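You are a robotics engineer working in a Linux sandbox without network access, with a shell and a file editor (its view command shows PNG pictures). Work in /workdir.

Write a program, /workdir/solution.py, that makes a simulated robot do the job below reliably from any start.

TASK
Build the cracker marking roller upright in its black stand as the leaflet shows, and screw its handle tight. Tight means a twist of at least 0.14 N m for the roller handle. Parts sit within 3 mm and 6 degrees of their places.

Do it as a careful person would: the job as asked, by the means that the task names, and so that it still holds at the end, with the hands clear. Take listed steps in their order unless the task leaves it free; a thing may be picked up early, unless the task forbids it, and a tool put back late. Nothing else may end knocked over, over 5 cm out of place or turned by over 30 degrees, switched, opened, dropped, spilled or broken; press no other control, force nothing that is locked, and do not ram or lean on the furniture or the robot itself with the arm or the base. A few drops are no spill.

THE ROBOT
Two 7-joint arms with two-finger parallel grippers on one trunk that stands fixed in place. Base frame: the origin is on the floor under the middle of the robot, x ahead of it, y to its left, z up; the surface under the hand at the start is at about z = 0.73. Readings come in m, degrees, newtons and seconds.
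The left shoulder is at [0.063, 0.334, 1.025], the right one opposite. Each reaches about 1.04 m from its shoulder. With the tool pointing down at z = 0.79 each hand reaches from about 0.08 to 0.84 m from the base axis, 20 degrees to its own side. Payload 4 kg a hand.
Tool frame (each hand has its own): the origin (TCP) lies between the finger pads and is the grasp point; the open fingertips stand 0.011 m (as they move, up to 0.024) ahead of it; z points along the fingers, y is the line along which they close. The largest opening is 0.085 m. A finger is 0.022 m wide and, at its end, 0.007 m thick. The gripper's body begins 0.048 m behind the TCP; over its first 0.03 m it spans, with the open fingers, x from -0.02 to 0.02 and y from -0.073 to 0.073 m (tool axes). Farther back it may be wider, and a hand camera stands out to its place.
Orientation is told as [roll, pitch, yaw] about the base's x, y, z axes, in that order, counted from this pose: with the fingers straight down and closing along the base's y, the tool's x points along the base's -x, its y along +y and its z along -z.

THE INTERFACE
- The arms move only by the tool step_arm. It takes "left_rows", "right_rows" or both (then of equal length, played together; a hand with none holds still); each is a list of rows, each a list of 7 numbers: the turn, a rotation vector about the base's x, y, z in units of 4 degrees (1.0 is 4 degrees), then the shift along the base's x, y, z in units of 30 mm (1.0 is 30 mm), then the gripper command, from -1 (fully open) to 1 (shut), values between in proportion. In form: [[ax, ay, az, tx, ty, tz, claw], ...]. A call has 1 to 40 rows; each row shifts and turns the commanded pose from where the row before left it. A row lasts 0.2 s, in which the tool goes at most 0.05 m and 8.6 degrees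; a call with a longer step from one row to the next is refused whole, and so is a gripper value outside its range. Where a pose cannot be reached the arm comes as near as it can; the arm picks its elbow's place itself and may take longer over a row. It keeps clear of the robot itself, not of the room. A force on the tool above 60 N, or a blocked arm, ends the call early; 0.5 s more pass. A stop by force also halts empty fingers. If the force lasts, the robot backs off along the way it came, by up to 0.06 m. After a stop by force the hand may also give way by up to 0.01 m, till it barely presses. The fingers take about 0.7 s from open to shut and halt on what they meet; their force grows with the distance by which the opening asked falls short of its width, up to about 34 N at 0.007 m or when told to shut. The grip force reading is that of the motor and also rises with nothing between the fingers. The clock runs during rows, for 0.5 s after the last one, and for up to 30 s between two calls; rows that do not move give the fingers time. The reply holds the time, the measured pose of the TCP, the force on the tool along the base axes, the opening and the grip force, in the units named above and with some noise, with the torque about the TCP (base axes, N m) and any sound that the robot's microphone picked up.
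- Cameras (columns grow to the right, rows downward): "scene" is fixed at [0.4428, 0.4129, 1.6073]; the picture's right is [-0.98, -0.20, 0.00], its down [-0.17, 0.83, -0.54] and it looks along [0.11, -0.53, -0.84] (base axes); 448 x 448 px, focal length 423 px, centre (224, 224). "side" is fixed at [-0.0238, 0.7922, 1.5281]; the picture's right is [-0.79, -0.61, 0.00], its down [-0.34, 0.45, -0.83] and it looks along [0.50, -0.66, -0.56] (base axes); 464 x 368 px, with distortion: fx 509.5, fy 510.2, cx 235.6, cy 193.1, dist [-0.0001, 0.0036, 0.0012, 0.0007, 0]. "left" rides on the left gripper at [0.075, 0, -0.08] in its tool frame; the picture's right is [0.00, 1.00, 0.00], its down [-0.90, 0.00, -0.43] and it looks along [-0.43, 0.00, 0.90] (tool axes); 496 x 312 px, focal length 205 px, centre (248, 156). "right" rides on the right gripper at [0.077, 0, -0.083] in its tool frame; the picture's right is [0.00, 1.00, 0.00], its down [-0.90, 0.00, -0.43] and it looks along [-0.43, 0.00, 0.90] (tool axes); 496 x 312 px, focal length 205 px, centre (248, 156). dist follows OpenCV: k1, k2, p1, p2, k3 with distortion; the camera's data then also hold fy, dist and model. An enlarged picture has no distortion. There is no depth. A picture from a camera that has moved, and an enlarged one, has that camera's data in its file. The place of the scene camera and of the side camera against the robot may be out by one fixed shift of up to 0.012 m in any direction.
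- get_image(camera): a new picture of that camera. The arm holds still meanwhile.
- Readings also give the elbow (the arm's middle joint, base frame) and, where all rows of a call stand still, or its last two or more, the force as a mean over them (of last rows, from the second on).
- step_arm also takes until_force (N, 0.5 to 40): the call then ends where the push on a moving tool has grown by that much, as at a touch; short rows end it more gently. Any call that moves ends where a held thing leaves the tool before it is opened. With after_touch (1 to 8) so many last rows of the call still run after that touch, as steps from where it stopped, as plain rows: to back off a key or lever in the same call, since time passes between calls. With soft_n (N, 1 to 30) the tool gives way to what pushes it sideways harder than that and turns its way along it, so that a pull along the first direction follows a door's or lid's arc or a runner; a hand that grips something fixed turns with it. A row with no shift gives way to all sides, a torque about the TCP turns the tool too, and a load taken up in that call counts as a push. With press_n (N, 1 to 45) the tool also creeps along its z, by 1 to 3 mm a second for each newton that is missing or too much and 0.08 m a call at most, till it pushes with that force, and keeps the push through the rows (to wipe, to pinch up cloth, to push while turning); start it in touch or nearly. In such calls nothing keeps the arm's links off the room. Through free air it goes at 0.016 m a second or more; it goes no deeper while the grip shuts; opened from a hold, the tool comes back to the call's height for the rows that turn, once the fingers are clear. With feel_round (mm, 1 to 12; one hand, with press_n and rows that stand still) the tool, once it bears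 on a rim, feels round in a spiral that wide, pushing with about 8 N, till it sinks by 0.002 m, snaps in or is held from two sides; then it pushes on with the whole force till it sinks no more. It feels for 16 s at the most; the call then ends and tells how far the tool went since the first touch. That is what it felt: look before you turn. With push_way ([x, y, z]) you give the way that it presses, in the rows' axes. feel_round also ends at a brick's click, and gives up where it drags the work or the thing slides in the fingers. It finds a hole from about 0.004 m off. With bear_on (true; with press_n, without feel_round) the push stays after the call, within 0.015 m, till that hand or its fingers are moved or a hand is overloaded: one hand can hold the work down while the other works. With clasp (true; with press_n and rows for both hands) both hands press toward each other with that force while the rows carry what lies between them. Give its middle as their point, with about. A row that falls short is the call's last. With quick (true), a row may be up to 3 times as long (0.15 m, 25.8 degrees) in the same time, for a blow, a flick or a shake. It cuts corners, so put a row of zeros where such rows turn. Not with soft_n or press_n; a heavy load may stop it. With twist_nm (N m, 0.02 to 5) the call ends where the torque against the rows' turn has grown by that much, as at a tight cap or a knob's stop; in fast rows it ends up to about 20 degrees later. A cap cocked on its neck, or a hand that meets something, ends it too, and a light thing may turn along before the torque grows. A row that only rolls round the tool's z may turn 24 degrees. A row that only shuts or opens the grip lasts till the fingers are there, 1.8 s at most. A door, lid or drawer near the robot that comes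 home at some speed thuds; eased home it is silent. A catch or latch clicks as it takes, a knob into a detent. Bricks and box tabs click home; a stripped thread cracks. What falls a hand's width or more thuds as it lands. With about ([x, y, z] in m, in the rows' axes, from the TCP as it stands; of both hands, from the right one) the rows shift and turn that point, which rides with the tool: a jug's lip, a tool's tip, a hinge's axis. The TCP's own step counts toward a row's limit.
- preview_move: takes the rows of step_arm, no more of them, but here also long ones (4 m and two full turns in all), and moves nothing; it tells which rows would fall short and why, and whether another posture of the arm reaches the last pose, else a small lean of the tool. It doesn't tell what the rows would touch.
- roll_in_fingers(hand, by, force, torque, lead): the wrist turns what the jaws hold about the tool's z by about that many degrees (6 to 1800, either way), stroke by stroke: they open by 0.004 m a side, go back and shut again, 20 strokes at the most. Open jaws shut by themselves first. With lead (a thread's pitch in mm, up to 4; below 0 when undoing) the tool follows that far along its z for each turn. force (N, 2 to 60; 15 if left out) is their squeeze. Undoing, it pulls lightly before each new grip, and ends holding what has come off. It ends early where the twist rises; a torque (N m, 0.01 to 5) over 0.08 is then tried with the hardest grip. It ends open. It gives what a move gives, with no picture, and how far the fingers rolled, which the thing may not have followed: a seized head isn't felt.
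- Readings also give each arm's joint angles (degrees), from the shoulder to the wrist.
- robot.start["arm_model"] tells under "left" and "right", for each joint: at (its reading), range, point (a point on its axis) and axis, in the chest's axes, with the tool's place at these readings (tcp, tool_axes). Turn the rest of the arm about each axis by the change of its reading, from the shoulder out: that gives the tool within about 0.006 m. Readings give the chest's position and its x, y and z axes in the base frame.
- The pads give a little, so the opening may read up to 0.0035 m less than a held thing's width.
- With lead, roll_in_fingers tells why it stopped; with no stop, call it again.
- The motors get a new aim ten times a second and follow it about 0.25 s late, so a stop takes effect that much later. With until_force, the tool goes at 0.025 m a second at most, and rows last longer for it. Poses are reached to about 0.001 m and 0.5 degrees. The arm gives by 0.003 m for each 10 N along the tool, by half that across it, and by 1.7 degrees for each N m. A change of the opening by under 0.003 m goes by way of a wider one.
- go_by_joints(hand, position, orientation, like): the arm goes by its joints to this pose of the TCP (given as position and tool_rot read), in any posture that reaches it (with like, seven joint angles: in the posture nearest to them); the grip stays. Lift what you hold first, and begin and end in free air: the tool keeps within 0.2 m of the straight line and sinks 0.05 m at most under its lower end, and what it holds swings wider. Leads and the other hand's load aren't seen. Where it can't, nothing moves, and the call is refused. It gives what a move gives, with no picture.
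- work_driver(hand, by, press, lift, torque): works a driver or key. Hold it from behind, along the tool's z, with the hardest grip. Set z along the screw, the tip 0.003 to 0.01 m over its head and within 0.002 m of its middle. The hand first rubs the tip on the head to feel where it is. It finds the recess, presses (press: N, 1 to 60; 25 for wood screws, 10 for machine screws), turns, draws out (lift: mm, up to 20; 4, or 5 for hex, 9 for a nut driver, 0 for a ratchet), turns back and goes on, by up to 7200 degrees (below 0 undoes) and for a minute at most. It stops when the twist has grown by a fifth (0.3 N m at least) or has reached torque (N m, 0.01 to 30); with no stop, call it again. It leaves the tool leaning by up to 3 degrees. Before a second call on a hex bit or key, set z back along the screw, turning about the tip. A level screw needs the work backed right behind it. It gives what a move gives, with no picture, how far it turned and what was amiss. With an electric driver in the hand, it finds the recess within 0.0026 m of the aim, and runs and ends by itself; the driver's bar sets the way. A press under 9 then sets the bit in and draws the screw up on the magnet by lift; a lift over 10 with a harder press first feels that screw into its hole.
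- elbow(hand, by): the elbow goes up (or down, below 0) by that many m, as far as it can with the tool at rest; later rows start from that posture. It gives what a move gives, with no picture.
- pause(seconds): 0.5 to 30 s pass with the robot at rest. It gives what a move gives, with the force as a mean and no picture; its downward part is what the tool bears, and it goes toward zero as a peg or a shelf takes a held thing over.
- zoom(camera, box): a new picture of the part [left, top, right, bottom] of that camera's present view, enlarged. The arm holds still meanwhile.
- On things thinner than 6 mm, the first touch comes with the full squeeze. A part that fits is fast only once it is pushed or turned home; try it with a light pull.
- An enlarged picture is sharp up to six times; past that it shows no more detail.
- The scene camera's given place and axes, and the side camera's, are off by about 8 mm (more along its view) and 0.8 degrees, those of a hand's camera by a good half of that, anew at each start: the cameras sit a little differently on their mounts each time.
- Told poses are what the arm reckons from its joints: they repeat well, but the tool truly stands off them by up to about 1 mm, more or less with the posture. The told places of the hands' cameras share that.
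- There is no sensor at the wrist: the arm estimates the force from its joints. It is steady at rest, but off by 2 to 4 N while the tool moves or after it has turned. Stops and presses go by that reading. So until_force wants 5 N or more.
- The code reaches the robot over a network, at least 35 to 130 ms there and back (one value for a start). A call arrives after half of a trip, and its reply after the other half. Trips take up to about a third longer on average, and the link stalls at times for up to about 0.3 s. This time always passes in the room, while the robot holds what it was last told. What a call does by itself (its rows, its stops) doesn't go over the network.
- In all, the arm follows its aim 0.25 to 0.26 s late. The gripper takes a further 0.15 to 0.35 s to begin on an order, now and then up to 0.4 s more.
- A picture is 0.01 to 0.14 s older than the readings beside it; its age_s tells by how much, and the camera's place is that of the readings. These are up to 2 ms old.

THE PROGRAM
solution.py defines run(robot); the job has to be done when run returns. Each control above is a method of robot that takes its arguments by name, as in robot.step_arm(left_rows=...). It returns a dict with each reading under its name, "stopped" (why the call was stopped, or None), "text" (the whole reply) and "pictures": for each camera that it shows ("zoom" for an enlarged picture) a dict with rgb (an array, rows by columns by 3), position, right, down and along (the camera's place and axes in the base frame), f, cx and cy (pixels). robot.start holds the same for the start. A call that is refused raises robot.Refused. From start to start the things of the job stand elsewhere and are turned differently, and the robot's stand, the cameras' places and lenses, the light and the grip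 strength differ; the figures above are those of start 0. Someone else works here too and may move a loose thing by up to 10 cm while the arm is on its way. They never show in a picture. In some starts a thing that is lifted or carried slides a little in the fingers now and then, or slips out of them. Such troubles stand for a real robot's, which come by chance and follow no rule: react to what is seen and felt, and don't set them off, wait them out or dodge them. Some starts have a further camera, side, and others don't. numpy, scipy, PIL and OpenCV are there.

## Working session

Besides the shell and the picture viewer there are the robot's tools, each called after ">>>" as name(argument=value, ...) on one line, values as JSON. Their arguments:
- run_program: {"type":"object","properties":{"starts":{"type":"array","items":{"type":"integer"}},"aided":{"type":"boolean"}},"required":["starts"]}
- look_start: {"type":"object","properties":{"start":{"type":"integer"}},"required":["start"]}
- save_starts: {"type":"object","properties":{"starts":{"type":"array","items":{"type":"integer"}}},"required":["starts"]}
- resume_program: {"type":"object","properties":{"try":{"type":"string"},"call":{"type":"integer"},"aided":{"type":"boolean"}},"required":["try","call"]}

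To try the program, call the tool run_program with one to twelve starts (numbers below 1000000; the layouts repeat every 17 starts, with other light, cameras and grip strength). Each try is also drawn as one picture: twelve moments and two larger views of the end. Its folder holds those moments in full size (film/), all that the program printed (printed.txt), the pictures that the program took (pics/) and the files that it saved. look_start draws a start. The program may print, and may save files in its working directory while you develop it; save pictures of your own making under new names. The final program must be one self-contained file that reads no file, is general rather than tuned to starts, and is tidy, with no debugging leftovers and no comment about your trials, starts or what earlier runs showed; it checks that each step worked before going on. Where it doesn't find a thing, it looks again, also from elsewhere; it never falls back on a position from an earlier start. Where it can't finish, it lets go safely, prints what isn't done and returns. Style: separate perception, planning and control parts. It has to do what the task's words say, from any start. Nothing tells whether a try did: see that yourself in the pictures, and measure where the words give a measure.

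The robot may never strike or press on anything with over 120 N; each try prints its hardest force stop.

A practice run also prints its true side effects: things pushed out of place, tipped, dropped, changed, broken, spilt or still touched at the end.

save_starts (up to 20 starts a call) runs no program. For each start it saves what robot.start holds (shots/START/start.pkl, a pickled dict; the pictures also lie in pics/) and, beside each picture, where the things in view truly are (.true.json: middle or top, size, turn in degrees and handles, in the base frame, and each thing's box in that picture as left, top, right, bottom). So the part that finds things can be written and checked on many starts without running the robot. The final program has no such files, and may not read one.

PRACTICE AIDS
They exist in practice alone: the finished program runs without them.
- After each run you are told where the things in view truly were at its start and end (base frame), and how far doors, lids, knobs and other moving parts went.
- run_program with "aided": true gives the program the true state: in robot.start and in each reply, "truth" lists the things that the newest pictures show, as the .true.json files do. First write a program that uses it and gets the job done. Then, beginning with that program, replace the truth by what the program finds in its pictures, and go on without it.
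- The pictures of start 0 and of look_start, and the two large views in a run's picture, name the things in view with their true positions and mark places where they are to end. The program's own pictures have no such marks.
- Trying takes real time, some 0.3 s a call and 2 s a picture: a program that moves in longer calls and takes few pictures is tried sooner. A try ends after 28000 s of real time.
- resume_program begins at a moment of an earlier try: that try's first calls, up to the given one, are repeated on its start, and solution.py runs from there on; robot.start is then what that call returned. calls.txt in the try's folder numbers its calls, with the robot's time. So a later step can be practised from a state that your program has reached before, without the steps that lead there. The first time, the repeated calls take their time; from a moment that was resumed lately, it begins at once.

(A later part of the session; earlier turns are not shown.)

```bash
cd /workdir && wc -l src/*.py && cat dev/mk.sh && cat src/00_head.py src/10_pictures.py
```

```text
   241 src/00_head.py
   374 src/10_pictures.py
   251 src/11_find.py
   121 src/12_close.py
   384 src/20_plan.py
   188 src/21_strokes.py
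   148 src/30_control.py
   414 src/40_job.py
  2121 total
#!/bin/bash
cd /workdir; cat src/*.py > dev/sol.py
if [ "$1" = final ]; then cp dev/sol.py solution.py; else
printf 'import sys\nsys.path.insert(0,"/workdir/dev")\nfrom log import run\n' > solution.py; fi
python3 -c "import sys; sys.path.insert(0,'dev'); import sol" && python3 -m pyflakes dev/sol.py 2>/dev/null; true
"""Build the cracker marking roller upright in its stand and screw its handle tight.

The file has five parts: the things and their geometry, perception (hand cameras),
planning (postures, routes, grasps), control (the robot's calls) and the job itself.
Lengths are in metres, angles in radians unless a name says otherwise.
"""
from copy import copy
from dataclasses import dataclass, field, replace
from itertools import product
from typing import NamedTuple

import cv2
import numpy as np
from scipy.spatial.transform import Rotation

# ======================================================================================
# Things and geometry
# ======================================================================================

HANDS = ("left", "right")
EX, EY, EZ = np.eye(3)
DEG = np.pi / 180

# The leaflet's steps 3 to 11, from the axle's grip upward. The handle comes last.
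STACK = ("guide ring", "short spacer", "marking wheel", "long spacer", "marking wheel",
         "long spacer", "marking wheel", "short spacer", "guide ring")
STEPS = ("axle", *STACK, "handle")

# Half sizes in each thing's own frame; z is its axis. The axle's frame lies in the middle
# of its red grip with z toward the thread, the handle's z points away from its hole.
HALF_SIZE = {
    "guide ring": (0.029, 0.029, 0.005),
    "short spacer": (0.017, 0.017, 0.006),
    "long spacer": (0.017, 0.017, 0.011),
    "marking wheel": (0.027, 0.027, 0.006),
    "handle": (0.012, 0.012, 0.030),
    "axle": (0.012, 0.012, 0.030),
    "rod": (0.004, 0.004, 0.070),
    "stand": (0.055, 0.055, 0.020),
    "board": (0.160, 0.360, 0.005),
}
DISCS = frozenset(STACK)
BORE_RADIUS = 0.0045
HUB_RADIUS = 0.013
WHEEL_RIM_HALF = 0.001
RIM_CHAMFER, BORE_CHAMFER, WHEEL_BEVEL = 0.0008, 0.001, 0.0013
GRIP_ROUNDING = 0.0035
ROD_RADIUS, ROD_LENGTH = HALF_SIZE["rod"][0], 2 * HALF_SIZE["rod"][2]
ROD_CHAMFER = 0.001
SOCKET_HALF = 0.0128
SOCKET_DEPTH = 0.034
THREAD_PITCH, THREAD_LENGTH = 0.00125, 0.020
HANDLE_LEAD_IN = 0.010    # how far the handle slides onto the rod before the thread takes
HANDLE_TURNS = 4          # from there to its seat
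LEAFLET_WIDTH, LEAFLET_DEPTH, LEAFLET_HEIGHT = 0.42, 0.193, 0.265
LEAFLET_LEAN = 30 * DEG
TABLE_Z = 0.730
BOARD_Z = TABLE_Z + 2 * HALF_SIZE["board"][2]
AHEAD = np.array([0.5, 0, BOARD_Z])    # a place that both hands reach with ease

MAX_OPENING = 0.085
PAD_HALF_WIDTH, PAD_LENGTH, PAD_THICKNESS = 0.011, 0.0375, 0.0065
WITHDRAW = 0.06
SCREW_STROKE = 90 * DEG
FINGERS_DOWN = np.diag([-1.0, 1.0, -1.0])


class Trouble(Exception):
    """A step did not work; the text says what was seen or felt."""


class Refusal(Trouble):
    """The robot would not make a move, and nothing has moved."""


def unit(v):
    v = np.asarray(v, float)
    return v / np.maximum(np.linalg.norm(v, axis=-1, keepdims=True), 1e-12)


def turn(rotation_vector):
    return Rotation.from_rotvec(rotation_vector).as_matrix()


def turn_between(start, end):
    """The rotation vector, in base axes, that takes orientation start to orientation end."""
    return Rotation.from_matrix(end @ np.swapaxes(start, -1, -2)).as_rotvec()


def angle_between(a, b):
    return float(np.arccos(np.clip(unit(a) @ unit(b), -1, 1)))


def swing(a, b):
    """The smallest rotation that takes direction a to direction b."""
    axis = np.cross(a, b)
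    if np.linalg.norm(axis) < 1e-9:
        axis = np.cross(a, EX if abs(unit(a)[0]) < 0.9 else EY)
    return turn(unit(axis) * angle_between(a, b))


def hand_rotation(yaw, lean):
    """Fingers down, leaned so that the camera's side rises, then turned about the vertical."""
    return turn(yaw * EZ) @ turn(lean * EY) @ FINGERS_DOWN


def fingertip_reach(opening):
    """How far the fingertips stand ahead of the TCP; they swing on parallel links."""
    link = 0.0571
    return 0.024 - 0.9 * (link - np.sqrt(link ** 2 - (opening / 2 - 0.0046) ** 2))


def grip_width(kind):
    return 2 * HALF_SIZE[kind][0]


def open_width(kind):
    """The opening with which the fingers go round a part."""
    return grip_width(kind) + (0.014 if kind == "rod" else 0.02)


def gripped(kind, hold):
    """What is between the pads when a part has this pose in the tool frame: the part, or its rod."""
    return "rod" if kind == "axle" and hold.inverse().p[2] > HALF_SIZE[kind][2] + PAD_HALF_WIDTH else kind


@dataclass(frozen=True, eq=False)
class Pose:
    """A place p and an orientation R, whose columns are the frame's axes."""
    p: np.ndarray
    R: np.ndarray = field(default_factory=lambda: np.eye(3))

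    @property
    def axis(self):
        return self.R[:, 2]

    def __matmul__(self, other):
        return Pose(self.apply(other.p), self.R @ other.R)

    def inverse(self):
        return Pose(-self.R.T @ self.p, self.R.T)

    def apply(self, points):
        return np.asarray(points) @ self.R.T + self.p

    def local(self, points):
        return (np.asarray(points) - self.p) @ self.R

    def shifted(self, shift):
        return Pose(self.p + shift, self.R)

    def nudged(self, x):
        """Shifted along its own axes by x[:3] and turned about them by x[3:]."""
        return self @ Pose(np.array(x[:3], float), turn(x[3:]))

    def turned(self, rotation, about):
        return Pose(about + rotation @ (self.p - about), rotation @ self.R)

    def toward(self, other, share):
        return Pose(self.p + share * (other.p - self.p),
                    turn(share * turn_between(self.R, other.R)) @ self.R)

    def gap(self, other):
        """The distance and the angle to another pose."""
        return np.linalg.norm(other.p - self.p), np.linalg.norm(turn_between(self.R, other.R))


def upright(place, yaw=0.0):
    return Pose(np.array(place, float), turn(yaw * EZ))


def circle(radius, z, count):
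    angles = np.linspace(0, 2 * np.pi, count, endpoint=False)
    return np.c_[radius * np.cos(angles), radius * np.sin(angles), np.full(count, z)]


def hull_points(kind):
    """The points of a part, in its own frame, on which it can rest."""
    radius, _, half = HALF_SIZE[kind]
    if kind not in DISCS:
        return np.array([(x, y, z) for x in (-1, 1) for y in (-1, 1) for z in (-1, 0, 1)]) * HALF_SIZE[kind]
    rim_half = WHEEL_RIM_HALF if kind == "marking wheel" else half
    rings = (radius, rim_half), (HUB_RADIUS, half), (BORE_RADIUS, half)
    return np.vstack([circle(r, side * z, 24) for r, z in rings for side in (-1, 1)])


@dataclass(eq=False)
class Thing:
    kind: str
    pose: Pose
    hole_known: bool = False    # of the handle: whether its pose is known to point the right way

    @property
    def half(self):
        return np.array(HALF_SIZE[self.kind])

    @property
    def tilt(self):
        return angle_between(self.pose.axis, EZ)


@dataclass
class Scene:
    """What is known of the work place."""
    board: Thing = None
    leaflet: Pose = None    # the middle of its front foot line; x points away from the robot
    stand: Thing = None
    loose: list = field(default_factory=list)
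    mounted: list = field(default_factory=list)    # the kinds of the parts in the stand, in order
    axle: Pose = None    # of the axle in the socket, or where it is to be

    def place_stand(self, pose):
        self.stand = Thing("stand", pose)
        self.axle = pose.shifted((HALF_SIZE["stand"][2] - SOCKET_DEPTH + HALF_SIZE["axle"][2]) * EZ)

    @property
    def stack_height(self):
        return sum(2 * HALF_SIZE[kind][2] for kind in self.mounted if kind in DISCS)

    def on_rod(self, height):
        """The point of the seated axle's axis at this height above its grip."""
        return self.axle.apply((HALF_SIZE["axle"][2] + height) * EZ)

    def off_board(self, point):
        """How far a point lies beyond the board's edge, seen from above; below 0 on the board."""
        return np.max(np.abs(self.board.pose.local(point)[..., :2]) - self.board.half[:2], axis=-1)

    def surface_z(self, point):
        """The height of the table, the board or the stand under points."""
        z = np.where(self.off_board(point) < 0, BOARD_Z, TABLE_Z)
        if self.stand is None:
            return z
        on_stand = np.abs(self.stand.pose.local(point)[..., :2]).max(-1) < self.stand.half[0]
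        return np.where(on_stand, self.stand.pose.p[2] + self.stand.half[2], z)

    def settled(self, kind, pose):
        """The pose raised or lowered until the part just touches what lies under it."""
        points = pose.apply(hull_points(kind))
        return pose.shifted((self.surface_z(points) - points[:, 2]).max() * EZ)


# ======================================================================================
# Perception: pictures, and the edges that known shapes show in them
# ======================================================================================

def sample(image, pixels):
    """The image's values at any array of (column, row) places."""
    flat = np.asarray(pixels, np.float32).reshape(-1, 2)
    padded = np.pad(flat, ((0, -len(flat) % 256), (0, 0))).reshape(-1, 256, 2)
    values = cv2.remap(image, padded, None, cv2.INTER_LINEAR, borderMode=cv2.BORDER_REPLICATE)
    return values.reshape(-1, *image.shape[2:])[:len(flat)].reshape(pixels.shape[:-1] + image.shape[2:])


def told_eye(raw):
    axes = np.column_stack([raw["right"], raw["down"], raw["along"]])
    return Pose(np.array(raw["position"], float), Rotation.from_matrix(axes).as_matrix())


class Camera:
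    """A camera: where it is told to sit in its tool's frame, where it truly sits, and its tint."""

    def __init__(self, raw, tool):
        self.told_mount = self.mount = tool.inverse() @ told_eye(raw)
        self.f, self.centre = raw["f"], np.array([raw["cx"], raw["cy"]])
        self.size = np.array(raw["rgb"].shape[1::-1])
        self.grey = np.zeros(3, np.float32)

    def box_around(self, points, radius):
        """The part of the view to enlarge for balls round points given in the tool frame."""
        seen = self.mount.local(np.atleast_2d(points))
        middles = self.centre + self.f * seen[:, :2] / seen[:, 2:]
        radii = (self.f * np.array(radius) * np.linalg.norm(seen, axis=1) / seen[:, 2] ** 2)[:, None]
        low, high = (middles - radii).min(0).clip(0), (middles + radii).max(0).clip(None, self.size)
        half = np.clip(((high - low) / 2 / self.size).max(), 0.085, 0.5) * self.size
        middle = np.clip((low + high) / 2, half, self.size - half)
        return np.round([*(middle - half), *(middle + half)])


class Picture:
    """One image of a camera. Points given in the camera's frame are called 'seen'."""

    TO_COLOUR = np.array([[1 / 3, 1 / 3, 1 / 3], [1, -1, 0], [0, -1, 1]])

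    def __init__(self, raw, camera, tcp):
        self.camera = camera
        self.tool = Pose(tcp, told_eye(raw).R @ camera.told_mount.R.T)
        self.f, self.centre = raw["f"], np.array([raw["cx"], raw["cy"]]) - 0.5
        self.rgb = np.asarray(raw["rgb"], np.float32)
        self.size = np.array(self.rgb.shape[1::-1])
        self.log = np.log(self.rgb + 10)
        self.colour = (self.log @ self.TO_COLOUR.T).astype(np.float32) - camera.grey
        self._directions = {}
        self.hidden_beyond = np.full(self.rgb.shape[:2], 10, np.float32)

    @property
    def eye(self):
        return self.tool @ self.camera.mount

    def in_tool_frame(self):
        """The same picture for poses that are given in the tool frame."""
        picture = copy(self)
        picture.tool = Pose(np.zeros(3))
        return picture

    def hide_behind_balls(self, centres, radii):
        depths, seen = self.hidden_beyond.copy(), self.eye.local(centres)
        for k in np.argsort(-seen[:, 2]):
            if seen[k, 2] > 0.03:
                middle = tuple(int(v) for v in self.pixels(seen[k]))
                radius = int(self.f * (radii[k] + 0.001) / seen[k, 2])
                cv2.circle(depths, middle, radius, float(seen[k, 2]), -1)
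        self.hidden_beyond = np.minimum(self.hidden_beyond, depths)

    def hide_within(self, points):
        """Leave out all that lies within the outline round these points."""
        outline = cv2.convexHull(self.pixels(self.eye.local(points)).astype(np.int32))
        cv2.fillConvexPoly(self.hidden_beyond, outline, 0)

    def take_for_grey(self, points):
        """Count colours from now on against the typical colour at these points."""
        colours, shown = self.colours(points)
        if shown.any():
            self.colour -= np.median(colours[shown], 0)
            self.camera.grey = (self.log[0, 0] @ self.TO_COLOUR.T - self.colour[0, 0]).astype(np.float32)

    def ray(self, pixel):
        return self.eye.R @ np.append((np.array(pixel) - self.centre) / self.f, 1)

    def pixels(self, seen):
        return self.centre + self.f * seen[..., :2] / np.maximum(seen[..., 2:], 0.01)

    def shows(self, seen):
        """Which points lie within the picture and are not hidden by the hand or its load."""
        pixels = self.pixels(seen)
        inside = np.all((pixels > 2) & (pixels < self.size - 3), -1)
        column, row = np.moveaxis(np.clip(pixels, 0, self.size - 1).astype(int), -1, 0)
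        return inside & (seen[..., 2] > 0.02) & (seen[..., 2] < self.hidden_beyond[row, column])

    def normals(self, seen, tangents):
        along = unit(self.pixels(seen + 1e-3 * tangents) - self.pixels(seen))
        return np.stack([-along[..., 1], along[..., 0]], -1)

    def colours(self, points):
        """Brightness, redness and blueness (logarithms) at points, and which of them show."""
        seen = self.eye.local(points)
        return sample(self.colour, self.pixels(seen)), self.shows(seen)

    def _gradients(self, image, blur):
        """Steps in brightness and in colour, across the columns and across the rows."""
        gain = np.array([1, 1.2, 1.2]) * 2.5 * np.hypot(blur, 0.8) / 8
        smooth = cv2.GaussianBlur((image @ self.TO_COLOUR.T * gain).astype(np.float32), (0, 0), blur)
        return cv2.Sobel(smooth, cv2.CV_32F, 1, 0), cv2.Sobel(smooth, cv2.CV_32F, 0, 1)

    def agreement(self, pixels, normals, blur):
        """Near 1 where a clear edge lies across the normal, 0 on plain ground, below 0 along it."""
        level = max(0, round(2 * np.log2(blur / 0.8)))
        if level not in self._directions:
            gx, gy = self._gradients(self.log, 0.8 * 2 ** (level / 2))
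            xx, yy, xy = (gx * gx).sum(-1), (gy * gy).sum(-1), (gx * gy).sum(-1)
            self._directions[level] = np.dstack([xx - yy, 2 * xy]) / (xx + yy + 0.12 ** 2)[..., None]
        doubled = np.stack([normals[..., 0] ** 2 - normals[..., 1] ** 2,
                            2 * normals[..., 0] * normals[..., 1]], -1)
        return (sample(self._directions[level], pixels) * doubled).sum(-1)

    def nearest_edges(self, pixels, normals, reach):
        """How far along each normal the most likely edge lies, and how clear it is (0 to 1)."""
        if "steps" not in self._directions:
            self._directions["steps"] = self._gradients(np.sqrt(self.rgb + 10) / 6, 0.8)
        offsets = np.arange(-2 * reach - 1, 2 * reach + 1.1, 0.5)
        places = pixels[:, None] + offsets[:, None] * normals[:, None]
        gx, gy = (sample(image, places) for image in self._directions["steps"])
        nx, ny = normals[:, None, :1], normals[:, None, 1:]
        across = np.linalg.norm(gx * nx + gy * ny, axis=-1)
        along = np.linalg.norm(gy * nx - gx * ny, axis=-1)
        before, at, after = across[:, :-2], across[:, 1:-1], across[:, 2:]
        clear = (at > before) * (at >= after) * at ** 2 / (at ** 2 + 4 * along[:, 1:-1] ** 2 + 0.15 ** 2)
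        best = np.arange(len(pixels)), np.argmax(clear * np.exp(-(offsets[1:-1] / reach) ** 2 / 2), 1)
        between = (before - after)[best] / np.minimum((before - 2 * at + after)[best], -1e-6) / 4
        return offsets[1:-1][best[1]] + np.clip(between, -0.25, 0.25), clear[best]


# A shape is a function from the eye's place, in the shape's frame, to the edges that it then
# shows: rows of a point, the edge's direction there, and a weight.

CREASE = 0.4    # an edge between two faces of one thing counts for less than its outline
NEAR = 0.25     # from within this distance a disc shows its chamfers


def line_edge(start, end, weight=1.0, spacing=0.003):
    start, end = np.array(start, float), np.array(end, float)
    count = max(1, round(np.linalg.norm(end - start) / spacing))
    points = start + (np.arange(count)[:, None] + 0.5) / count * (end - start)
    return np.c_[points, np.tile([*unit(end - start), weight], (count, 1))]


def circle_edge(radius, z, weight=1.0, least=14):
    points = circle(radius, z, max(least, round(2 * np.pi * radius / 0.003)))
    return np.c_[points, np.cross(EZ, points) / radius, np.full(len(points), weight)]


def cylinder_edges(radius, low, high, eye):
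    edges = []
    for z, cap_shows in ((high, eye[2] > high), (low, eye[2] < low)):
        rim = circle_edge(radius, z)
        side_shows = rim[:, :2] @ eye[:2] > radius ** 2
        rim[:, 6] = np.where(side_shows != cap_shows, 1, CREASE * side_shows)
        edges.append(rim)
    distance = np.hypot(*eye[:2])
    if distance > 1.5 * radius and high - low > 0.005:
        for angle in np.arctan2(eye[1], eye[0]) + np.array([-1, 1]) * np.arccos(radius / distance):
            x, y = radius * np.cos(angle), radius * np.sin(angle)
            edges.append(line_edge((x, y, low), (x, y, high), np.hypot(*unit(eye)[:2])))
    return np.vstack(edges)


def box_edges(half, eye, rounding=0.0, spacing=0.003):
    core, edges = np.array(half) - rounding, []
    for k, along in enumerate(np.eye(3)):
        first, second = np.delete(np.eye(3), k, 0)
        for a, b in ((first, second), (first, -second), (-first, second), (-first, -second)):
            middle = (a + b) * core
            shows = [(eye - middle) @ face > 0 for face in (a, b)]
            if any(shows):
                outward = unit(a + b if all(shows) else np.cross(along, eye - middle))
                middle = middle + rounding * outward * np.sign(outward @ (a + b))
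                ends = middle + np.outer((-1, 1), along * (core[k] - 0.001))
                edges.append(line_edge(*ends, CREASE if all(shows) else 1, spacing))
    return np.vstack(edges)


def bore_edges(half, eye):
    """From near by, a bore shows both borders of its chamfer and a part of its far opening."""
    side, weight = np.sign(eye[2]), min(1.0, 2 * abs(unit(eye)[2]))
    throat = side * (half - BORE_CHAMFER)
    if np.linalg.norm(eye) > NEAR:
        return circle_edge(BORE_RADIUS + 0.0003, throat, weight)
    far = circle_edge(BORE_RADIUS, -throat, weight, 28)
    in_throat = far[:, :3] + (eye - far[:, :3]) * 2 * throat / (eye[2] + throat)
    far[:, 6] *= np.hypot(*in_throat[:, :2].T) < BORE_RADIUS - 0.0002
    return np.vstack([circle_edge(BORE_RADIUS, throat, weight), far,
                      circle_edge(BORE_RADIUS + BORE_CHAMFER, side * half, CREASE * weight)])


def disc_shape(kind):
    radius, _, half = HALF_SIZE[kind]
    is_wheel = kind == "marking wheel"
    rim_half = WHEEL_RIM_HALF if is_wheel else half - RIM_CHAMFER

    def edges(eye):
        side = np.sign(eye[2])
        parts = [cylinder_edges(radius, -rim_half, rim_half, eye), bore_edges(half, eye)]
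        if is_wheel:
            parts.append(circle_edge(HUB_RADIUS, side * (half - RIM_CHAMFER), 0.15))
        if np.linalg.norm(eye) < NEAR:
            border = (WHEEL_BEVEL, rim_half + WHEEL_BEVEL / 2) if is_wheel else (RIM_CHAMFER, half)
            parts.append(circle_edge(radius - border[0], side * border[1], CREASE * abs(unit(eye)[2])))
        return np.vstack(parts)
    return edges


def handle_shape(eye, spacing=0.003):
    return box_edges(np.array(HALF_SIZE["handle"]) - 0.0007 * EZ, eye, GRIP_ROUNDING, spacing)


def ends_shape(kind):
    """The two ends of the outline of a red bar that is held with its y along the tool's."""
    def edges(eye):
        whole = handle_shape(eye, 0.001)
        behind_rod = (kind == "axle") & (whole[:, 2] > 0) & (np.abs(whole[:, 1]) < 0.0055)
        whole[:, 6] *= (whole[:, 6] == 1) * (np.abs(whole[:, 4]) > 0.5) * ~behind_rod
        whole[:, 6] *= np.where((kind == "axle") & (whole[:, 2] > 0), 3, 1)
        return whole
    return edges


def rod_shape(eye, start=HALF_SIZE["axle"][2]):
    edges = cylinder_edges(ROD_RADIUS, start, HALF_SIZE["axle"][2] + ROD_LENGTH - ROD_CHAMFER, eye)
    edges[:, 6] *= np.where(np.abs(edges[:, 5]) > 0.5, 0.5, 0.2)
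    return edges


def axle_shape(eye):
    return np.vstack([handle_shape(eye), rod_shape(eye)])


def socket_shape(eye):
    top = HALF_SIZE["stand"][2]
    corners = SOCKET_HALF * np.array([(1, 1), (-1, 1), (-1, -1), (1, -1), (1, 1)])
    return np.vstack([line_edge((*a, top), (*b, top)) for a, b in zip(corners, corners[1:])])


def block_shape(eye):
    return box_edges(HALF_SIZE["stand"], eye, spacing=0.006)


def stand_shape(eye):
    return np.vstack([block_shape(eye), socket_shape(eye)])


def board_shape(eye):
    edges = box_edges(HALF_SIZE["board"], eye, spacing=0.015)
    return edges[(edges[:, 6] == 1) & (np.abs(edges[:, 5]) < 0.5)]


def pads_shape(opening):
    """The finger pads in the tool frame, as the hand's own camera sees them."""
    tip, x = fingertip_reach(opening), PAD_HALF_WIDTH
    edges = []
    for inner, outer in np.outer((1, -1), (opening / 2, opening / 2 + PAD_THICKNESS)):
        edges += [line_edge((-x, inner, tip - 0.007), (-x, inner, tip - 0.034), 1, 0.0015),
                  line_edge((0.005, inner, tip), (-0.005, inner, tip), 1, 0.001),
                  line_edge((x, outer, tip - 0.005), (x, outer, tip - 0.034), 1, 0.0015),
                  line_edge((x, inner, tip - PAD_LENGTH), (x, outer, tip - PAD_LENGTH), CREASE, 0.001),
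                  line_edge((0.0101, inner, tip - 0.0025), (0.0101, outer, tip - 0.0025), 1, 0.001)]
    return lambda eye: np.vstack(edges)


def moved_shape(shape, pose):
    """A shape set at a pose within another frame."""
    def edges(eye):
        own = shape(pose.local(eye))
        return np.c_[pose.apply(own[:, :3]), own[:, 3:6] @ pose.R.T, own[:, 6]]
    return edges


SHAPES = {"handle": handle_shape, "axle": axle_shape, "stand": stand_shape, "board": board_shape,
          **{kind: disc_shape(kind) for kind in DISCS}}


def edges_in_view(shape, seen_pose):
    """A shape's edge points, directions and weights for a pose given in a camera's frame."""
    edges = shape(seen_pose.inverse().p)
    edges = edges[edges[:, 6] > 0]
    return edges[:, :3], edges[:, 3:6], edges[:, 6]


def support(shape, pose, pictures, shifts=np.zeros((1, 3)), step=0.0007):
    """How well the pictures show the shape at this pose, for each shift: 1 at best, 0 if not at all.

    A shape of which no picture has at least half in view gets less.
    """
    agreed, shown, in_view = np.zeros((3, len(shifts)))
    for picture in pictures:
        eye = picture.eye
        seen_pose = eye.inverse() @ pose
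        points, tangents, all_weights = edges_in_view(shape, seen_pose)
        seen = seen_pose.apply(points) + (shifts @ eye.R)[:, None]
        weights = all_weights * picture.shows(seen)
        if weights.any():
            normals = picture.normals(seen_pose.apply(points), tangents @ seen_pose.R.T)
            blur = 0.5 * step * picture.f / np.median(seen[0, :, 2])
            agreed += (weights * picture.agreement(picture.pixels(seen), normals, max(blur, 0.8))).sum(1)
            shown += weights.sum(1)
            in_view = np.maximum(in_view, weights.sum(1) / all_weights.sum())
    return agreed / np.maximum(shown, 1e-6) * np.minimum(2 * in_view, 1)


def shift_grid(reach, step):
    """Shifts up to reach = (x, y, z), a step apart."""
    lines = [step * np.arange(-round(r / step), round(r / step) + 1) for r in reach]
    return np.stack(np.meshgrid(*lines), -1).reshape(-1, 3)


def search(shape, poses, pictures, reach, step):
    """Shift each pose to where the pictures support it best; gives (support, pose), best first."""
    shifts, found = shift_grid(reach, step), []
    for pose in poses:
        scores = support(shape, pose, pictures, shifts, step)
        found.append((scores.max(), pose.shifted(shifts[scores.argmax()])))
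    return sorted(found, key=lambda entry: -entry[0])


def fit_edges(sightings, spread, reach):
    """The numbers x that best lay shapes on the pictures' edges.

    sightings(x) lists (picture, shape, the shape's pose in that camera's frame). Each number is
    expected within its spread of 0, and each edge at first within reach of where x = 0 puts it.
    """
    spread = np.asarray(spread, float)
    free, x = np.flatnonzero(spread), np.zeros(len(spread))
    for share in (1, 0.7, 0.5, 0.35, 0.25, 0.25):
        nudged = [sightings(x + 0.01 * spread * (np.arange(len(x)) == k)) for k in free]
        slopes, misses, weights = [np.zeros((0, len(free)))], [[]], [[]]
        for n, (picture, shape, pose) in enumerate(sightings(x)):
            points, tangents, weight = edges_in_view(shape, pose)
            shown = picture.shows(pose.apply(points))
            if shown.sum() < 4:
                continue
            points, seen = points[shown], pose.apply(points[shown])
            pixels, normals = picture.pixels(seen), picture.normals(seen, tangents[shown] @ pose.R.T)
            scale = picture.f / np.median(seen[:, 2])
            offsets, clear = picture.nearest_edges(pixels, normals, max(1.2, share * reach * scale))
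            noise = max(0.5, 0.5 * share * reach * scale, 0.0003 * scale)
            moved = np.array([picture.pixels(other[n][2].apply(points)) for other in nudged])
            slopes.append(((moved - pixels) * normals).sum(-1).T / (0.01 * noise))
            misses.append(offsets / noise)
            weights.append(0.3 * weight[shown] * clear)
        slopes, misses, weights = (np.concatenate(part) for part in (slopes, misses, weights))
        step = np.zeros(len(free))
        for softness in (16, 4, 2, 2):
            trusted = slopes.T * weights / (1 + (misses - slopes @ step) ** 2 / softness)
            step = np.linalg.solve(trusted @ slopes + np.eye(len(free)),
                                   trusted @ misses - x[free] / spread[free])
        x[free] += step * spread[free]
    return x


def refine(shape, pose, pictures, spread, reach=0.003):
    """Fit a pose to the edges; spread tells how far it may shift along and turn about its own axes."""
    views = [picture.eye.inverse() @ pose for picture in pictures]
    x = fit_edges(lambda x: [(picture, shape, view.nudged(x)) for picture, view in zip(pictures, views)],
                  spread, reach)
    return pose.nudged(x)
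```

```bash
cd /workdir && cat src/11_find.py
```

```text
# ======================================================================================
# Perception: finding the things
# ======================================================================================

# Brightness, redness and blueness against the grey board: the usual values and their spread.
RED = [((-0.1, 0.75, -0.2), (0.6, 0.27, 0.15)), ((0.35, 0.38, -0.08), (0.35, 0.12, 0.07))]
COLOURS = {
    "guide ring": [((0.05, -0.27, -0.42), (0.6, 0.12, 0.18))],
    "short spacer": [((-0.65, 0.32, -0.19), (0.55, 0.13, 0.13))],
    "long spacer": [((0.18, 0.22, -0.37), (0.4, 0.10, 0.12))],
    "marking wheel": [((0.62, 0.02, -0.02), (0.33, 0.09, 0.14))],
    "handle": RED,
    "axle": RED,
}
WELL_SEEN = 0.42    # the least support for a thing to count as seen
ON_THE_FLAT = (0.004, 0.004, 0, 0, 0, 4 * DEG)    # spreads for a thing that can only slide and turn


def best_fit(shape, guesses, pictures, reach, step, spread, keep=3):
    """Search about each guess, refine the few best, and give (support, pose) of the very best."""
    fits = []
    for _, pose in search(shape, guesses, pictures, reach, step)[:keep]:
        pose = refine(shape, pose, pictures, spread, max(step, 0.001))
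        fits.append((support(shape, pose, pictures)[0], pose))
    return max(fits, key=lambda entry: entry[0])


def calibrate(camera, pad_pictures, opening, board=None, pictures=()):
    """Find a camera's true place by its hand's pads and, if given, by the board's edges.

    Gives whether the pads are seen.
    """
    pads, tool = pads_shape(opening), Pose(np.zeros(3))
    pad_pictures = [picture.in_tool_frame() for picture in pad_pictures]
    if board is None:
        camera.mount = camera.told_mount
        _, found = search(pads, [tool], pad_pictures, (0.016, 0.014, 0.016), 0.002)[0]
        camera.mount = camera.mount.shifted(-found.p)

    def sightings(x):
        from_tool = camera.mount.nudged(x[:6]).inverse()
        return [(picture, pads, from_tool) for picture in pad_pictures] + [
            (picture, board_shape, from_tool @ picture.tool.inverse() @ board.pose.nudged(x[6:]))
            for picture in pictures]

    spread = [0.003] * 3 + [0.8 * DEG] * 3 + [0.008, 0.008, 0.0003, 0, 0, 1 * DEG]
    for reach in (0.006 if pictures else 0.002, 0.002):
        camera.mount = camera.mount.nudged(fit_edges(sightings, spread, reach)[:6])
    return support(pads, tool, pad_pictures)[0] > WELL_SEEN


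def find_board(pictures):
    middle = 0.5, -0.08, BOARD_Z - HALF_SIZE["board"][2]
    guesses = [upright(middle, yaw * DEG) for yaw in range(-12, 13, 2)]
    score, pose = best_fit(board_shape, guesses, pictures, (0.2, 0.22, 0), 0.012,
                           (0.01, 0.01, 0, 0, 0, 2 * DEG))
    return Thing("board", pose) if score > 0.3 else None


def leaflet_face(across, up):
    """Points of the leaflet's face in its frame, by their place across it and their height."""
    across, up = np.broadcast_arrays(across, up)
    return np.stack([up * np.tan(LEAFLET_LEAN), across, up], -1)


def find_leaflet(board, pictures):
    """The leaflet beyond the board, by how much whiter it is inside its outline than outside."""
    across, up, side = np.linspace(-0.2, 0.2, 30), np.linspace(0.01, 0.12, 8), LEAFLET_WIDTH / 2
    inside, outside = (np.vstack([leaflet_face(across, inset), leaflet_face(side - inset, up),
                                  leaflet_face(inset - side, up)]) for inset in (0.005, -0.005))
    shifts = shift_grid((0.09, 0.22, 0), 0.006)
    middle = np.append(board.pose.apply(0.27 * EX)[:2], TABLE_Z)
    best = 0.1 * len(inside), None
    for yaw in np.arange(-24, 25, 2) * DEG:
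        pose, scores = upright(middle, yaw), 0
        for picture in pictures:
            (inner, shown), (outer, also_shown) = (picture.colours(pose.apply(points) + shifts[:, None])
                                                   for points in (inside, outside))
            whiter = np.clip((inner - outer) @ (1, -1, 2), -0.1, 0.4) * (inner[..., 0] > 0)
            scores = scores + (whiter * shown * also_shown).sum(1)
        if scores.max() > best[0]:
            best = scores.max(), pose.shifted(shifts[scores.argmax()])
    return best[1]


def fit_stand(guesses, pictures, scene):
    """The support for the stand near the best of the guesses, and its pose there."""
    guesses = [pose.nudged([0, 0, 0, 0, 0, yaw * DEG]) for pose in guesses for yaw in (-5, 0, 5)]
    shape = block_shape if scene.mounted else stand_shape
    return best_fit(shape, guesses, pictures, (0.012, 0.012, 0), 0.002, ON_THE_FLAT)


def find_stand(scene, pictures):
    """The stand's pose: where it was if it still shows there, else anywhere on the board; or None."""
    score, pose = (0, None) if scene.stand is None else fit_stand([scene.stand.pose], pictures, scene)
    if score < WELL_SEEN:
        rise = scene.board.half[2] + HALF_SIZE["stand"][2]
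        places = scene.board.pose.apply(shift_grid((0.12, 0.32, 0), 0.08) + rise * EZ)
        guesses = [upright(place, yaw * DEG) for place in places for yaw in range(0, 90, 10)]
        rough = search(block_shape if scene.mounted else stand_shape, guesses, pictures, (0.04, 0.04, 0), 0.01)
        score, pose = fit_stand([pose for _, pose in rough[:12]], pictures, scene)
    return pose if score > WELL_SEEN else None


def likeness(colours, kind):
    distances = [(((colours - usual) / spread) ** 2).sum(-1) for usual, spread in COLOURS[kind]]
    return np.exp(-np.min(distances, 0) / 2).astype(np.float32)


def colour_spots(kind, picture, scene):
    """Places on the table where a picture taken from above has a spot of this part's colour."""
    def blurred(image, size):
        return cv2.GaussianBlur(image, (0, 0), size * picture.f / (picture.eye.p[2] - BOARD_Z))

    radius, _, half_length = HALF_SIZE[kind]
    alike, brightness = likeness(picture.colour, kind), picture.colour[..., 0]
    response = blurred(alike, 0.55 * radius) - 0.7 * blurred(alike, 1.6 * radius)
    if kind in DISCS:
        bore = blurred(brightness, 2 * BORE_RADIUS) - blurred(brightness, 0.6 * BORE_RADIUS)
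        response += np.clip(bore, 0, 0.5) * blurred(alike, 0.55 * radius)
    peaks = (response >= cv2.dilate(response, np.ones((21, 21)))) & (response > 0.1)
    rows, columns = np.nonzero(peaks & (picture.hidden_beyond > 1))
    spots = []
    for k in np.argsort(-response[rows, columns]):
        ray = picture.ray((columns[k], rows[k]))
        for surface in (BOARD_Z + 2 * HALF_SIZE["stand"][2], BOARD_Z, TABLE_Z):
            place = picture.eye.p + ray * (surface + min(half_length, 0.018) - picture.eye.p[2]) / ray[2]
            if scene.surface_z(place) > surface - 0.001:
                break
        if scene.off_board(place) < 0.3:
            spots.append(place)
    return spots[:10]


def body_shape(kind):
    """The shape of a part's coloured body, that is without the axle's rod."""
    return handle_shape if kind == "axle" else SHAPES[kind]


def colour_match(kind, pose, pictures):
    """How much the part's colour fills its outline, and how much it lies round it (0 to 1)."""
    inner, outer = [], []
    for picture in pictures:
        points, _, weights = edges_in_view(body_shape(kind), picture.eye.inverse() @ pose)
        outline = points[(weights > CREASE) & (np.hypot(*points[:, :2].T) > 2 * BORE_RADIUS)]
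        for scale, values in ((0.5, inner), (0.8, inner), (1.3, outer), (1.8, outer)):
            colours, shown = picture.colours(pose.apply(scale * outline))
            values += list(likeness(colours[shown], kind))
    return np.mean(inner or [0]), np.mean(outer or [0])


def resting_poses(kind, place, scene):
    """The ways in which a part can lie at a place: level, or sloping down from an edge."""
    def direction(yaw):
        return scene.board.pose.R @ turn(yaw * DEG * EZ)

    if kind in DISCS:
        step = (HALF_SIZE[kind][0] + 0.012) * EX
        downhill = [yaw for yaw in range(0, 360, 45) if scene.surface_z(place + direction(yaw) @ step)
                    < scene.surface_z(place - direction(yaw) @ step)]
        stances = [(0, 0), *product((18, 34), downhill)]
        stances += [(90, yaw) for yaw in range(0, 180, 20) if "spacer" in kind]
    else:
        stances = [(90, yaw) for yaw in range(0, 180, 12)]
        stances += [(0, yaw) for yaw in range(0, 90, 15) if kind == "handle"]
    return [scene.settled(kind, Pose(place, direction(yaw) @ turn(tilt * DEG * EY))) for tilt, yaw in stances]


def fit_resting(kind, guesses, pictures, scene, reach, step):
    """The best pose of a part that rests on something; one that lies almost level is set level."""
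    shape = body_shape(kind)
    spread = np.array([0.003, 0.003, 0.003, 6 * DEG, 6 * DEG, 0 if kind in DISCS else 5 * DEG])
    score, pose = best_fit(shape, guesses, pictures, (reach, reach, 0), step, spread)
    upmost = np.abs(pose.R[2]).argmax()
    up = pose.R[:, upmost] * np.sign(pose.R[2, upmost])
    if kind in DISCS and upmost != 2:
        up = unit(EZ - pose.axis * pose.axis[2])
    on_the_flat = np.ptp(scene.surface_z(pose.p + circle(HALF_SIZE[kind][0] + 0.003, 0, 16))) == 0
    if angle_between(up, EZ) < (35 if on_the_flat else 14) * DEG:
        to_part = Pose(np.zeros(3), swing(up, EZ) @ pose.R)
        rise = HALF_SIZE[kind][upmost]
        level = upright([*pose.p[:2], scene.surface_z(pose.p) + rise])
        level_score, level = best_fit(moved_shape(shape, to_part), [level], pictures, (0.005, 0.005, 0),
                                      0.001, ON_THE_FLAT)
        if level_score > score - (0.1 if on_the_flat else 0.06):
            return level_score, level @ to_part
    return score, pose


def with_rod(grip, pictures):
    """The pose of a red grip turned toward the end at which a rod is best seen, and its support."""
    guesses = [grip.nudged([0, 0, 0, flip, 0, 0]).turned(turn(yaw * DEG * EZ), grip.p)
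               for flip in (0, np.pi) for yaw in np.arange(-4, 4.1, 0.5)]
    return search(rod_shape, guesses, pictures, (0, 0, 0), 0.001)[0]


def sighting(kind, guesses, pictures, scene):
    """How sure a part is to lie near one of the guessed poses (0 if it is not there), and its pose."""
    score, pose = fit_resting(kind, guesses, pictures, scene, 0.015, 0.003)
    inside, around = colour_match(kind, pose, pictures)
    if score < WELL_SEEN or inside < max(0.15, 1.6 * around):
        return 0, pose
    if kind == "axle":
        rod_score, pose = with_rod(pose, pictures)
        score = score + rod_score if rod_score > 0.2 else 0
    return score and score + 0.4 * (inside - around) - max(0, scene.off_board(pose.p) - 0.04), pose


def find_loose(wanted, pictures, scene):
    """The best sightings of the wanted parts, which may name a kind several times."""
    sightings = []
    for kind in sorted(set(wanted)):
        tried = []
        for place in (spot for picture in pictures for spot in colour_spots(kind, picture, scene)):
            if all(np.linalg.norm(place - other) > 0.012 for other in tried):
                tried.append(place)
                score, pose = sighting(kind, resting_poses(kind, place, scene), pictures, scene)
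                sightings.append((score, Thing(kind, pose)))
    things, missing = [], list(wanted)
    for score, thing in sorted(sightings, key=lambda entry: -entry[0]):
        apart = all(np.linalg.norm((thing.pose.p - other.pose.p)[:2]) > 0.85 * (thing.half[0] + other.half[0])
                    for other in things)
        if score > WELL_SEEN and apart and thing.kind in missing:
            missing.remove(thing.kind)
            things.append(thing)
    return things


def read_survey(scene, pictures, wanted):
    """Bring the scene up to date from pictures of the whole board."""
    for picture in pictures:
        picture.take_for_grey(scene.board.pose.apply(shift_grid((0.14, 0.34, 0), 0.02)))
    if scene.leaflet is None:
        scene.leaflet = find_leaflet(scene.board, pictures)
    if scene.leaflet is not None:
        side = LEAFLET_WIDTH / 2
        corners = leaflet_face([-side, side, side, -side], [0.004, 0.004, LEAFLET_HEIGHT, LEAFLET_HEIGHT])
        for picture in pictures:
            picture.hide_within(scene.leaflet.apply(corners))
    stand = find_stand(scene, pictures)
    if stand is None:
        raise Trouble("the stand is not to be seen")
    scene.place_stand(stand)
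    if scene.mounted:
        heights = np.arange(-0.02, scene.stack_height + 0.001, 0.005)
        radii = np.where((heights < 0) | (scene.stack_height == 0), 0.017, 0.03)
        for picture in pictures:
            picture.hide_behind_balls(np.array([scene.on_rod(height) for height in heights]), radii)
    scene.loose = find_loose(wanted, pictures, scene)
```

```bash
cd /workdir && cat src/12_close.py
```

```text
def see_again(thing, picture, scene):
    """A loose part as a close picture shows it, or None if it is not where it was."""
    guesses = [thing.pose, *resting_poses(thing.kind, thing.pose.p, scene)]
    score, pose = sighting(thing.kind, guesses, [picture], scene)
    if not score:
        return None
    if thing.kind == "axle":
        pose = refine(axle_shape, pose, [picture], (0.0005,) * 3 + (1 * DEG, 1 * DEG, 0), 0.0015)
    elif pose.axis @ thing.pose.axis < 0:
        pose = pose.nudged([0, 0, 0, np.pi, 0, 0])
    return replace(thing, pose=pose)


def with_hole_found(handle, picture):
    """The handle posed with its hole at the right end, by the end face that the picture shows."""
    side = np.sign(handle.pose.local(picture.eye.p)[2])
    middle, around = (np.median(picture.colours(handle.pose.apply(circle(r, side * handle.half[2], 16)))[0][:, 0])
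                      for r in (0.0025, 0.008))
    shows_hole = around - middle > 0.3
    pose = handle.pose if shows_hole == (side < 0) else handle.pose.nudged([0, 0, 0, np.pi, 0, 0])
    return Thing("handle", pose, hole_known=True)


def pitched(part, angle):
    """The pose of a held part after it has swung about the line between the pads."""
    return part.pose.turned(turn(angle * EY), (fingertip_reach(grip_width(part.kind)) - 0.008) * EZ)


def see_held_disc(part, pictures):
    """The pose of a disc between the pads, or None; the search widens until the disc shows well."""
    best = WELL_SEEN, None
    for reach, step, pitches in ((0.0014, 0.0007, (0,)), (0.006, 0.001, range(-12, 13, 3)),
                                 (0.02, 0.002, range(-60, 61, 5))):
        spread = step, 0.0005, step, 2 * DEG, 3 * DEG, 0
        guesses = [pitched(part, pitch * DEG) for pitch in pitches]
        score, pose = best_fit(SHAPES[part.kind], guesses, pictures, (reach, 0, reach), step, spread)
        if score > best[0] + 0.04:
            best = score, pose
        if best[0] > 0.65 and reach > 0.002:
            break
    return best[1]


def see_held_bar(part, pictures):
    """The pose of the handle or the axle between the pads, or None.

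    The camera sees a bar from within the plane in which it can slide, and so tells little of its
    distance. The answer is therefore the least slide that puts its two ends where they show.
    """
    ends = ends_shape(part.kind)
    for reach, step, swing_most in ((0, 0.001, 0), (0.01, 0.001, 16), (0.024, 0.002, 64)):
        shifts, best = shift_grid((reach, 0, reach), step), (-1, None)
        for pitch in np.linspace(-swing_most, swing_most, 17 if reach else 1) * DEG:
            guess = pitched(part, pitch)
            scores = (support(SHAPES[part.kind], guess, pictures, shifts, step)
                      + support(ends, guess, pictures, shifts, step)
                      - 0.3 * np.hypot(np.linalg.norm(shifts, axis=1), 0.04 * pitch) / max(reach, step))
            if scores.max() > best[0]:
                best = scores.max(), guess.shifted(shifts[scores.argmax()])
        pose = refine(ends, best[1], pictures, (0.0007, 0, 0.0007, 0, 0.5 * DEG, 0), 0.0015)
        if support(ends, pose, pictures)[0] > 0.6 and support(SHAPES[part.kind], pose, pictures)[0] > WELL_SEEN:
            return pose
    return None


def see_held(part, picture):
    """The part between the pads as the picture shows it, posed in the tool frame, or None."""
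    pose = (see_held_disc if part.kind in DISCS else see_held_bar)(part, [picture.in_tool_frame()])
    return pose and replace(part, pose=pose)


def top_shape(kind):
    """What shows of the newest part in the stand, in its own frame."""
    if kind != "axle":
        return SHAPES[kind]
    socket_rim = SOCKET_DEPTH - HALF_SIZE["axle"][2]

    def edges(eye):
        whole = handle_shape(eye)
        return whole[whole[:, 2] > socket_rim]
    return edges


def stack_shape(scene):
    """The bare rod and the newest part under it, in the frame of the seated axle."""
    kind, end = scene.mounted[-1], HALF_SIZE["axle"][2] + ROD_LENGTH
    top = HALF_SIZE["axle"][2] + scene.stack_height
    newest = moved_shape(top_shape(kind), Pose((top - HALF_SIZE[kind][2]) * EZ))

    def edges(eye):
        thread = cylinder_edges(ROD_RADIUS, max(top, end - THREAD_LENGTH), end - ROD_CHAMFER, eye)
        cap = circle_edge(ROD_RADIUS - ROD_CHAMFER, end, 1.0, 32)
        return np.vstack([newest(eye) * [1, 1, 1, 1, 1, 1, 0.4], rod_shape(eye, top), cap,
                          thread[(thread[:, 2] < end - ROD_CHAMFER - 1e-6)]])
    return edges


def see_seat(scene, picture):
    """Bring the stand and the axle in it up to date from a close picture; gives whether they show."""
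    score, stand = fit_stand([scene.stand.pose], [picture], scene)
    if score > WELL_SEEN:
        scene.place_stand(stand)
    if not scene.mounted:
        return score > WELL_SEEN
    spread = 0.001, 0.001, 0.0003, 0.5 * DEG, 0.5 * DEG, 2 * DEG * (len(scene.mounted) == 1)
    guesses = [scene.axle.nudged([0, 0, 0, x * DEG, y * DEG, 0]) for x, y in product((-1, 0, 1), repeat=2)]
    score, axle = best_fit(stack_shape(scene), guesses, [picture], (0.003, 0.003, 0), 0.001, spread)
    if score > 0.35:
        scene.axle = axle
    return score > 0.35


def is_in_place(kind, pose, picture):
    """Whether the picture shows a part in the stand at this pose."""
    spread = 0.001, 0.001, 0.001, 1 * DEG, 1 * DEG, 0 if kind in DISCS else 3 * DEG
    turns = range(0, 90, 6) if kind == "handle" else (0,)
    guesses = [pose.nudged([0, 0, 0, 0, 0, yaw * DEG]) for yaw in turns]
    score, seen = best_fit(top_shape(kind), guesses, [picture], (0.002, 0.002, 0), 0.001, spread)
    return score > WELL_SEEN and abs(seen.p[2] - pose.p[2]) < 0.003 and angle_between(seen.axis, EZ) < 5 * DEG
```

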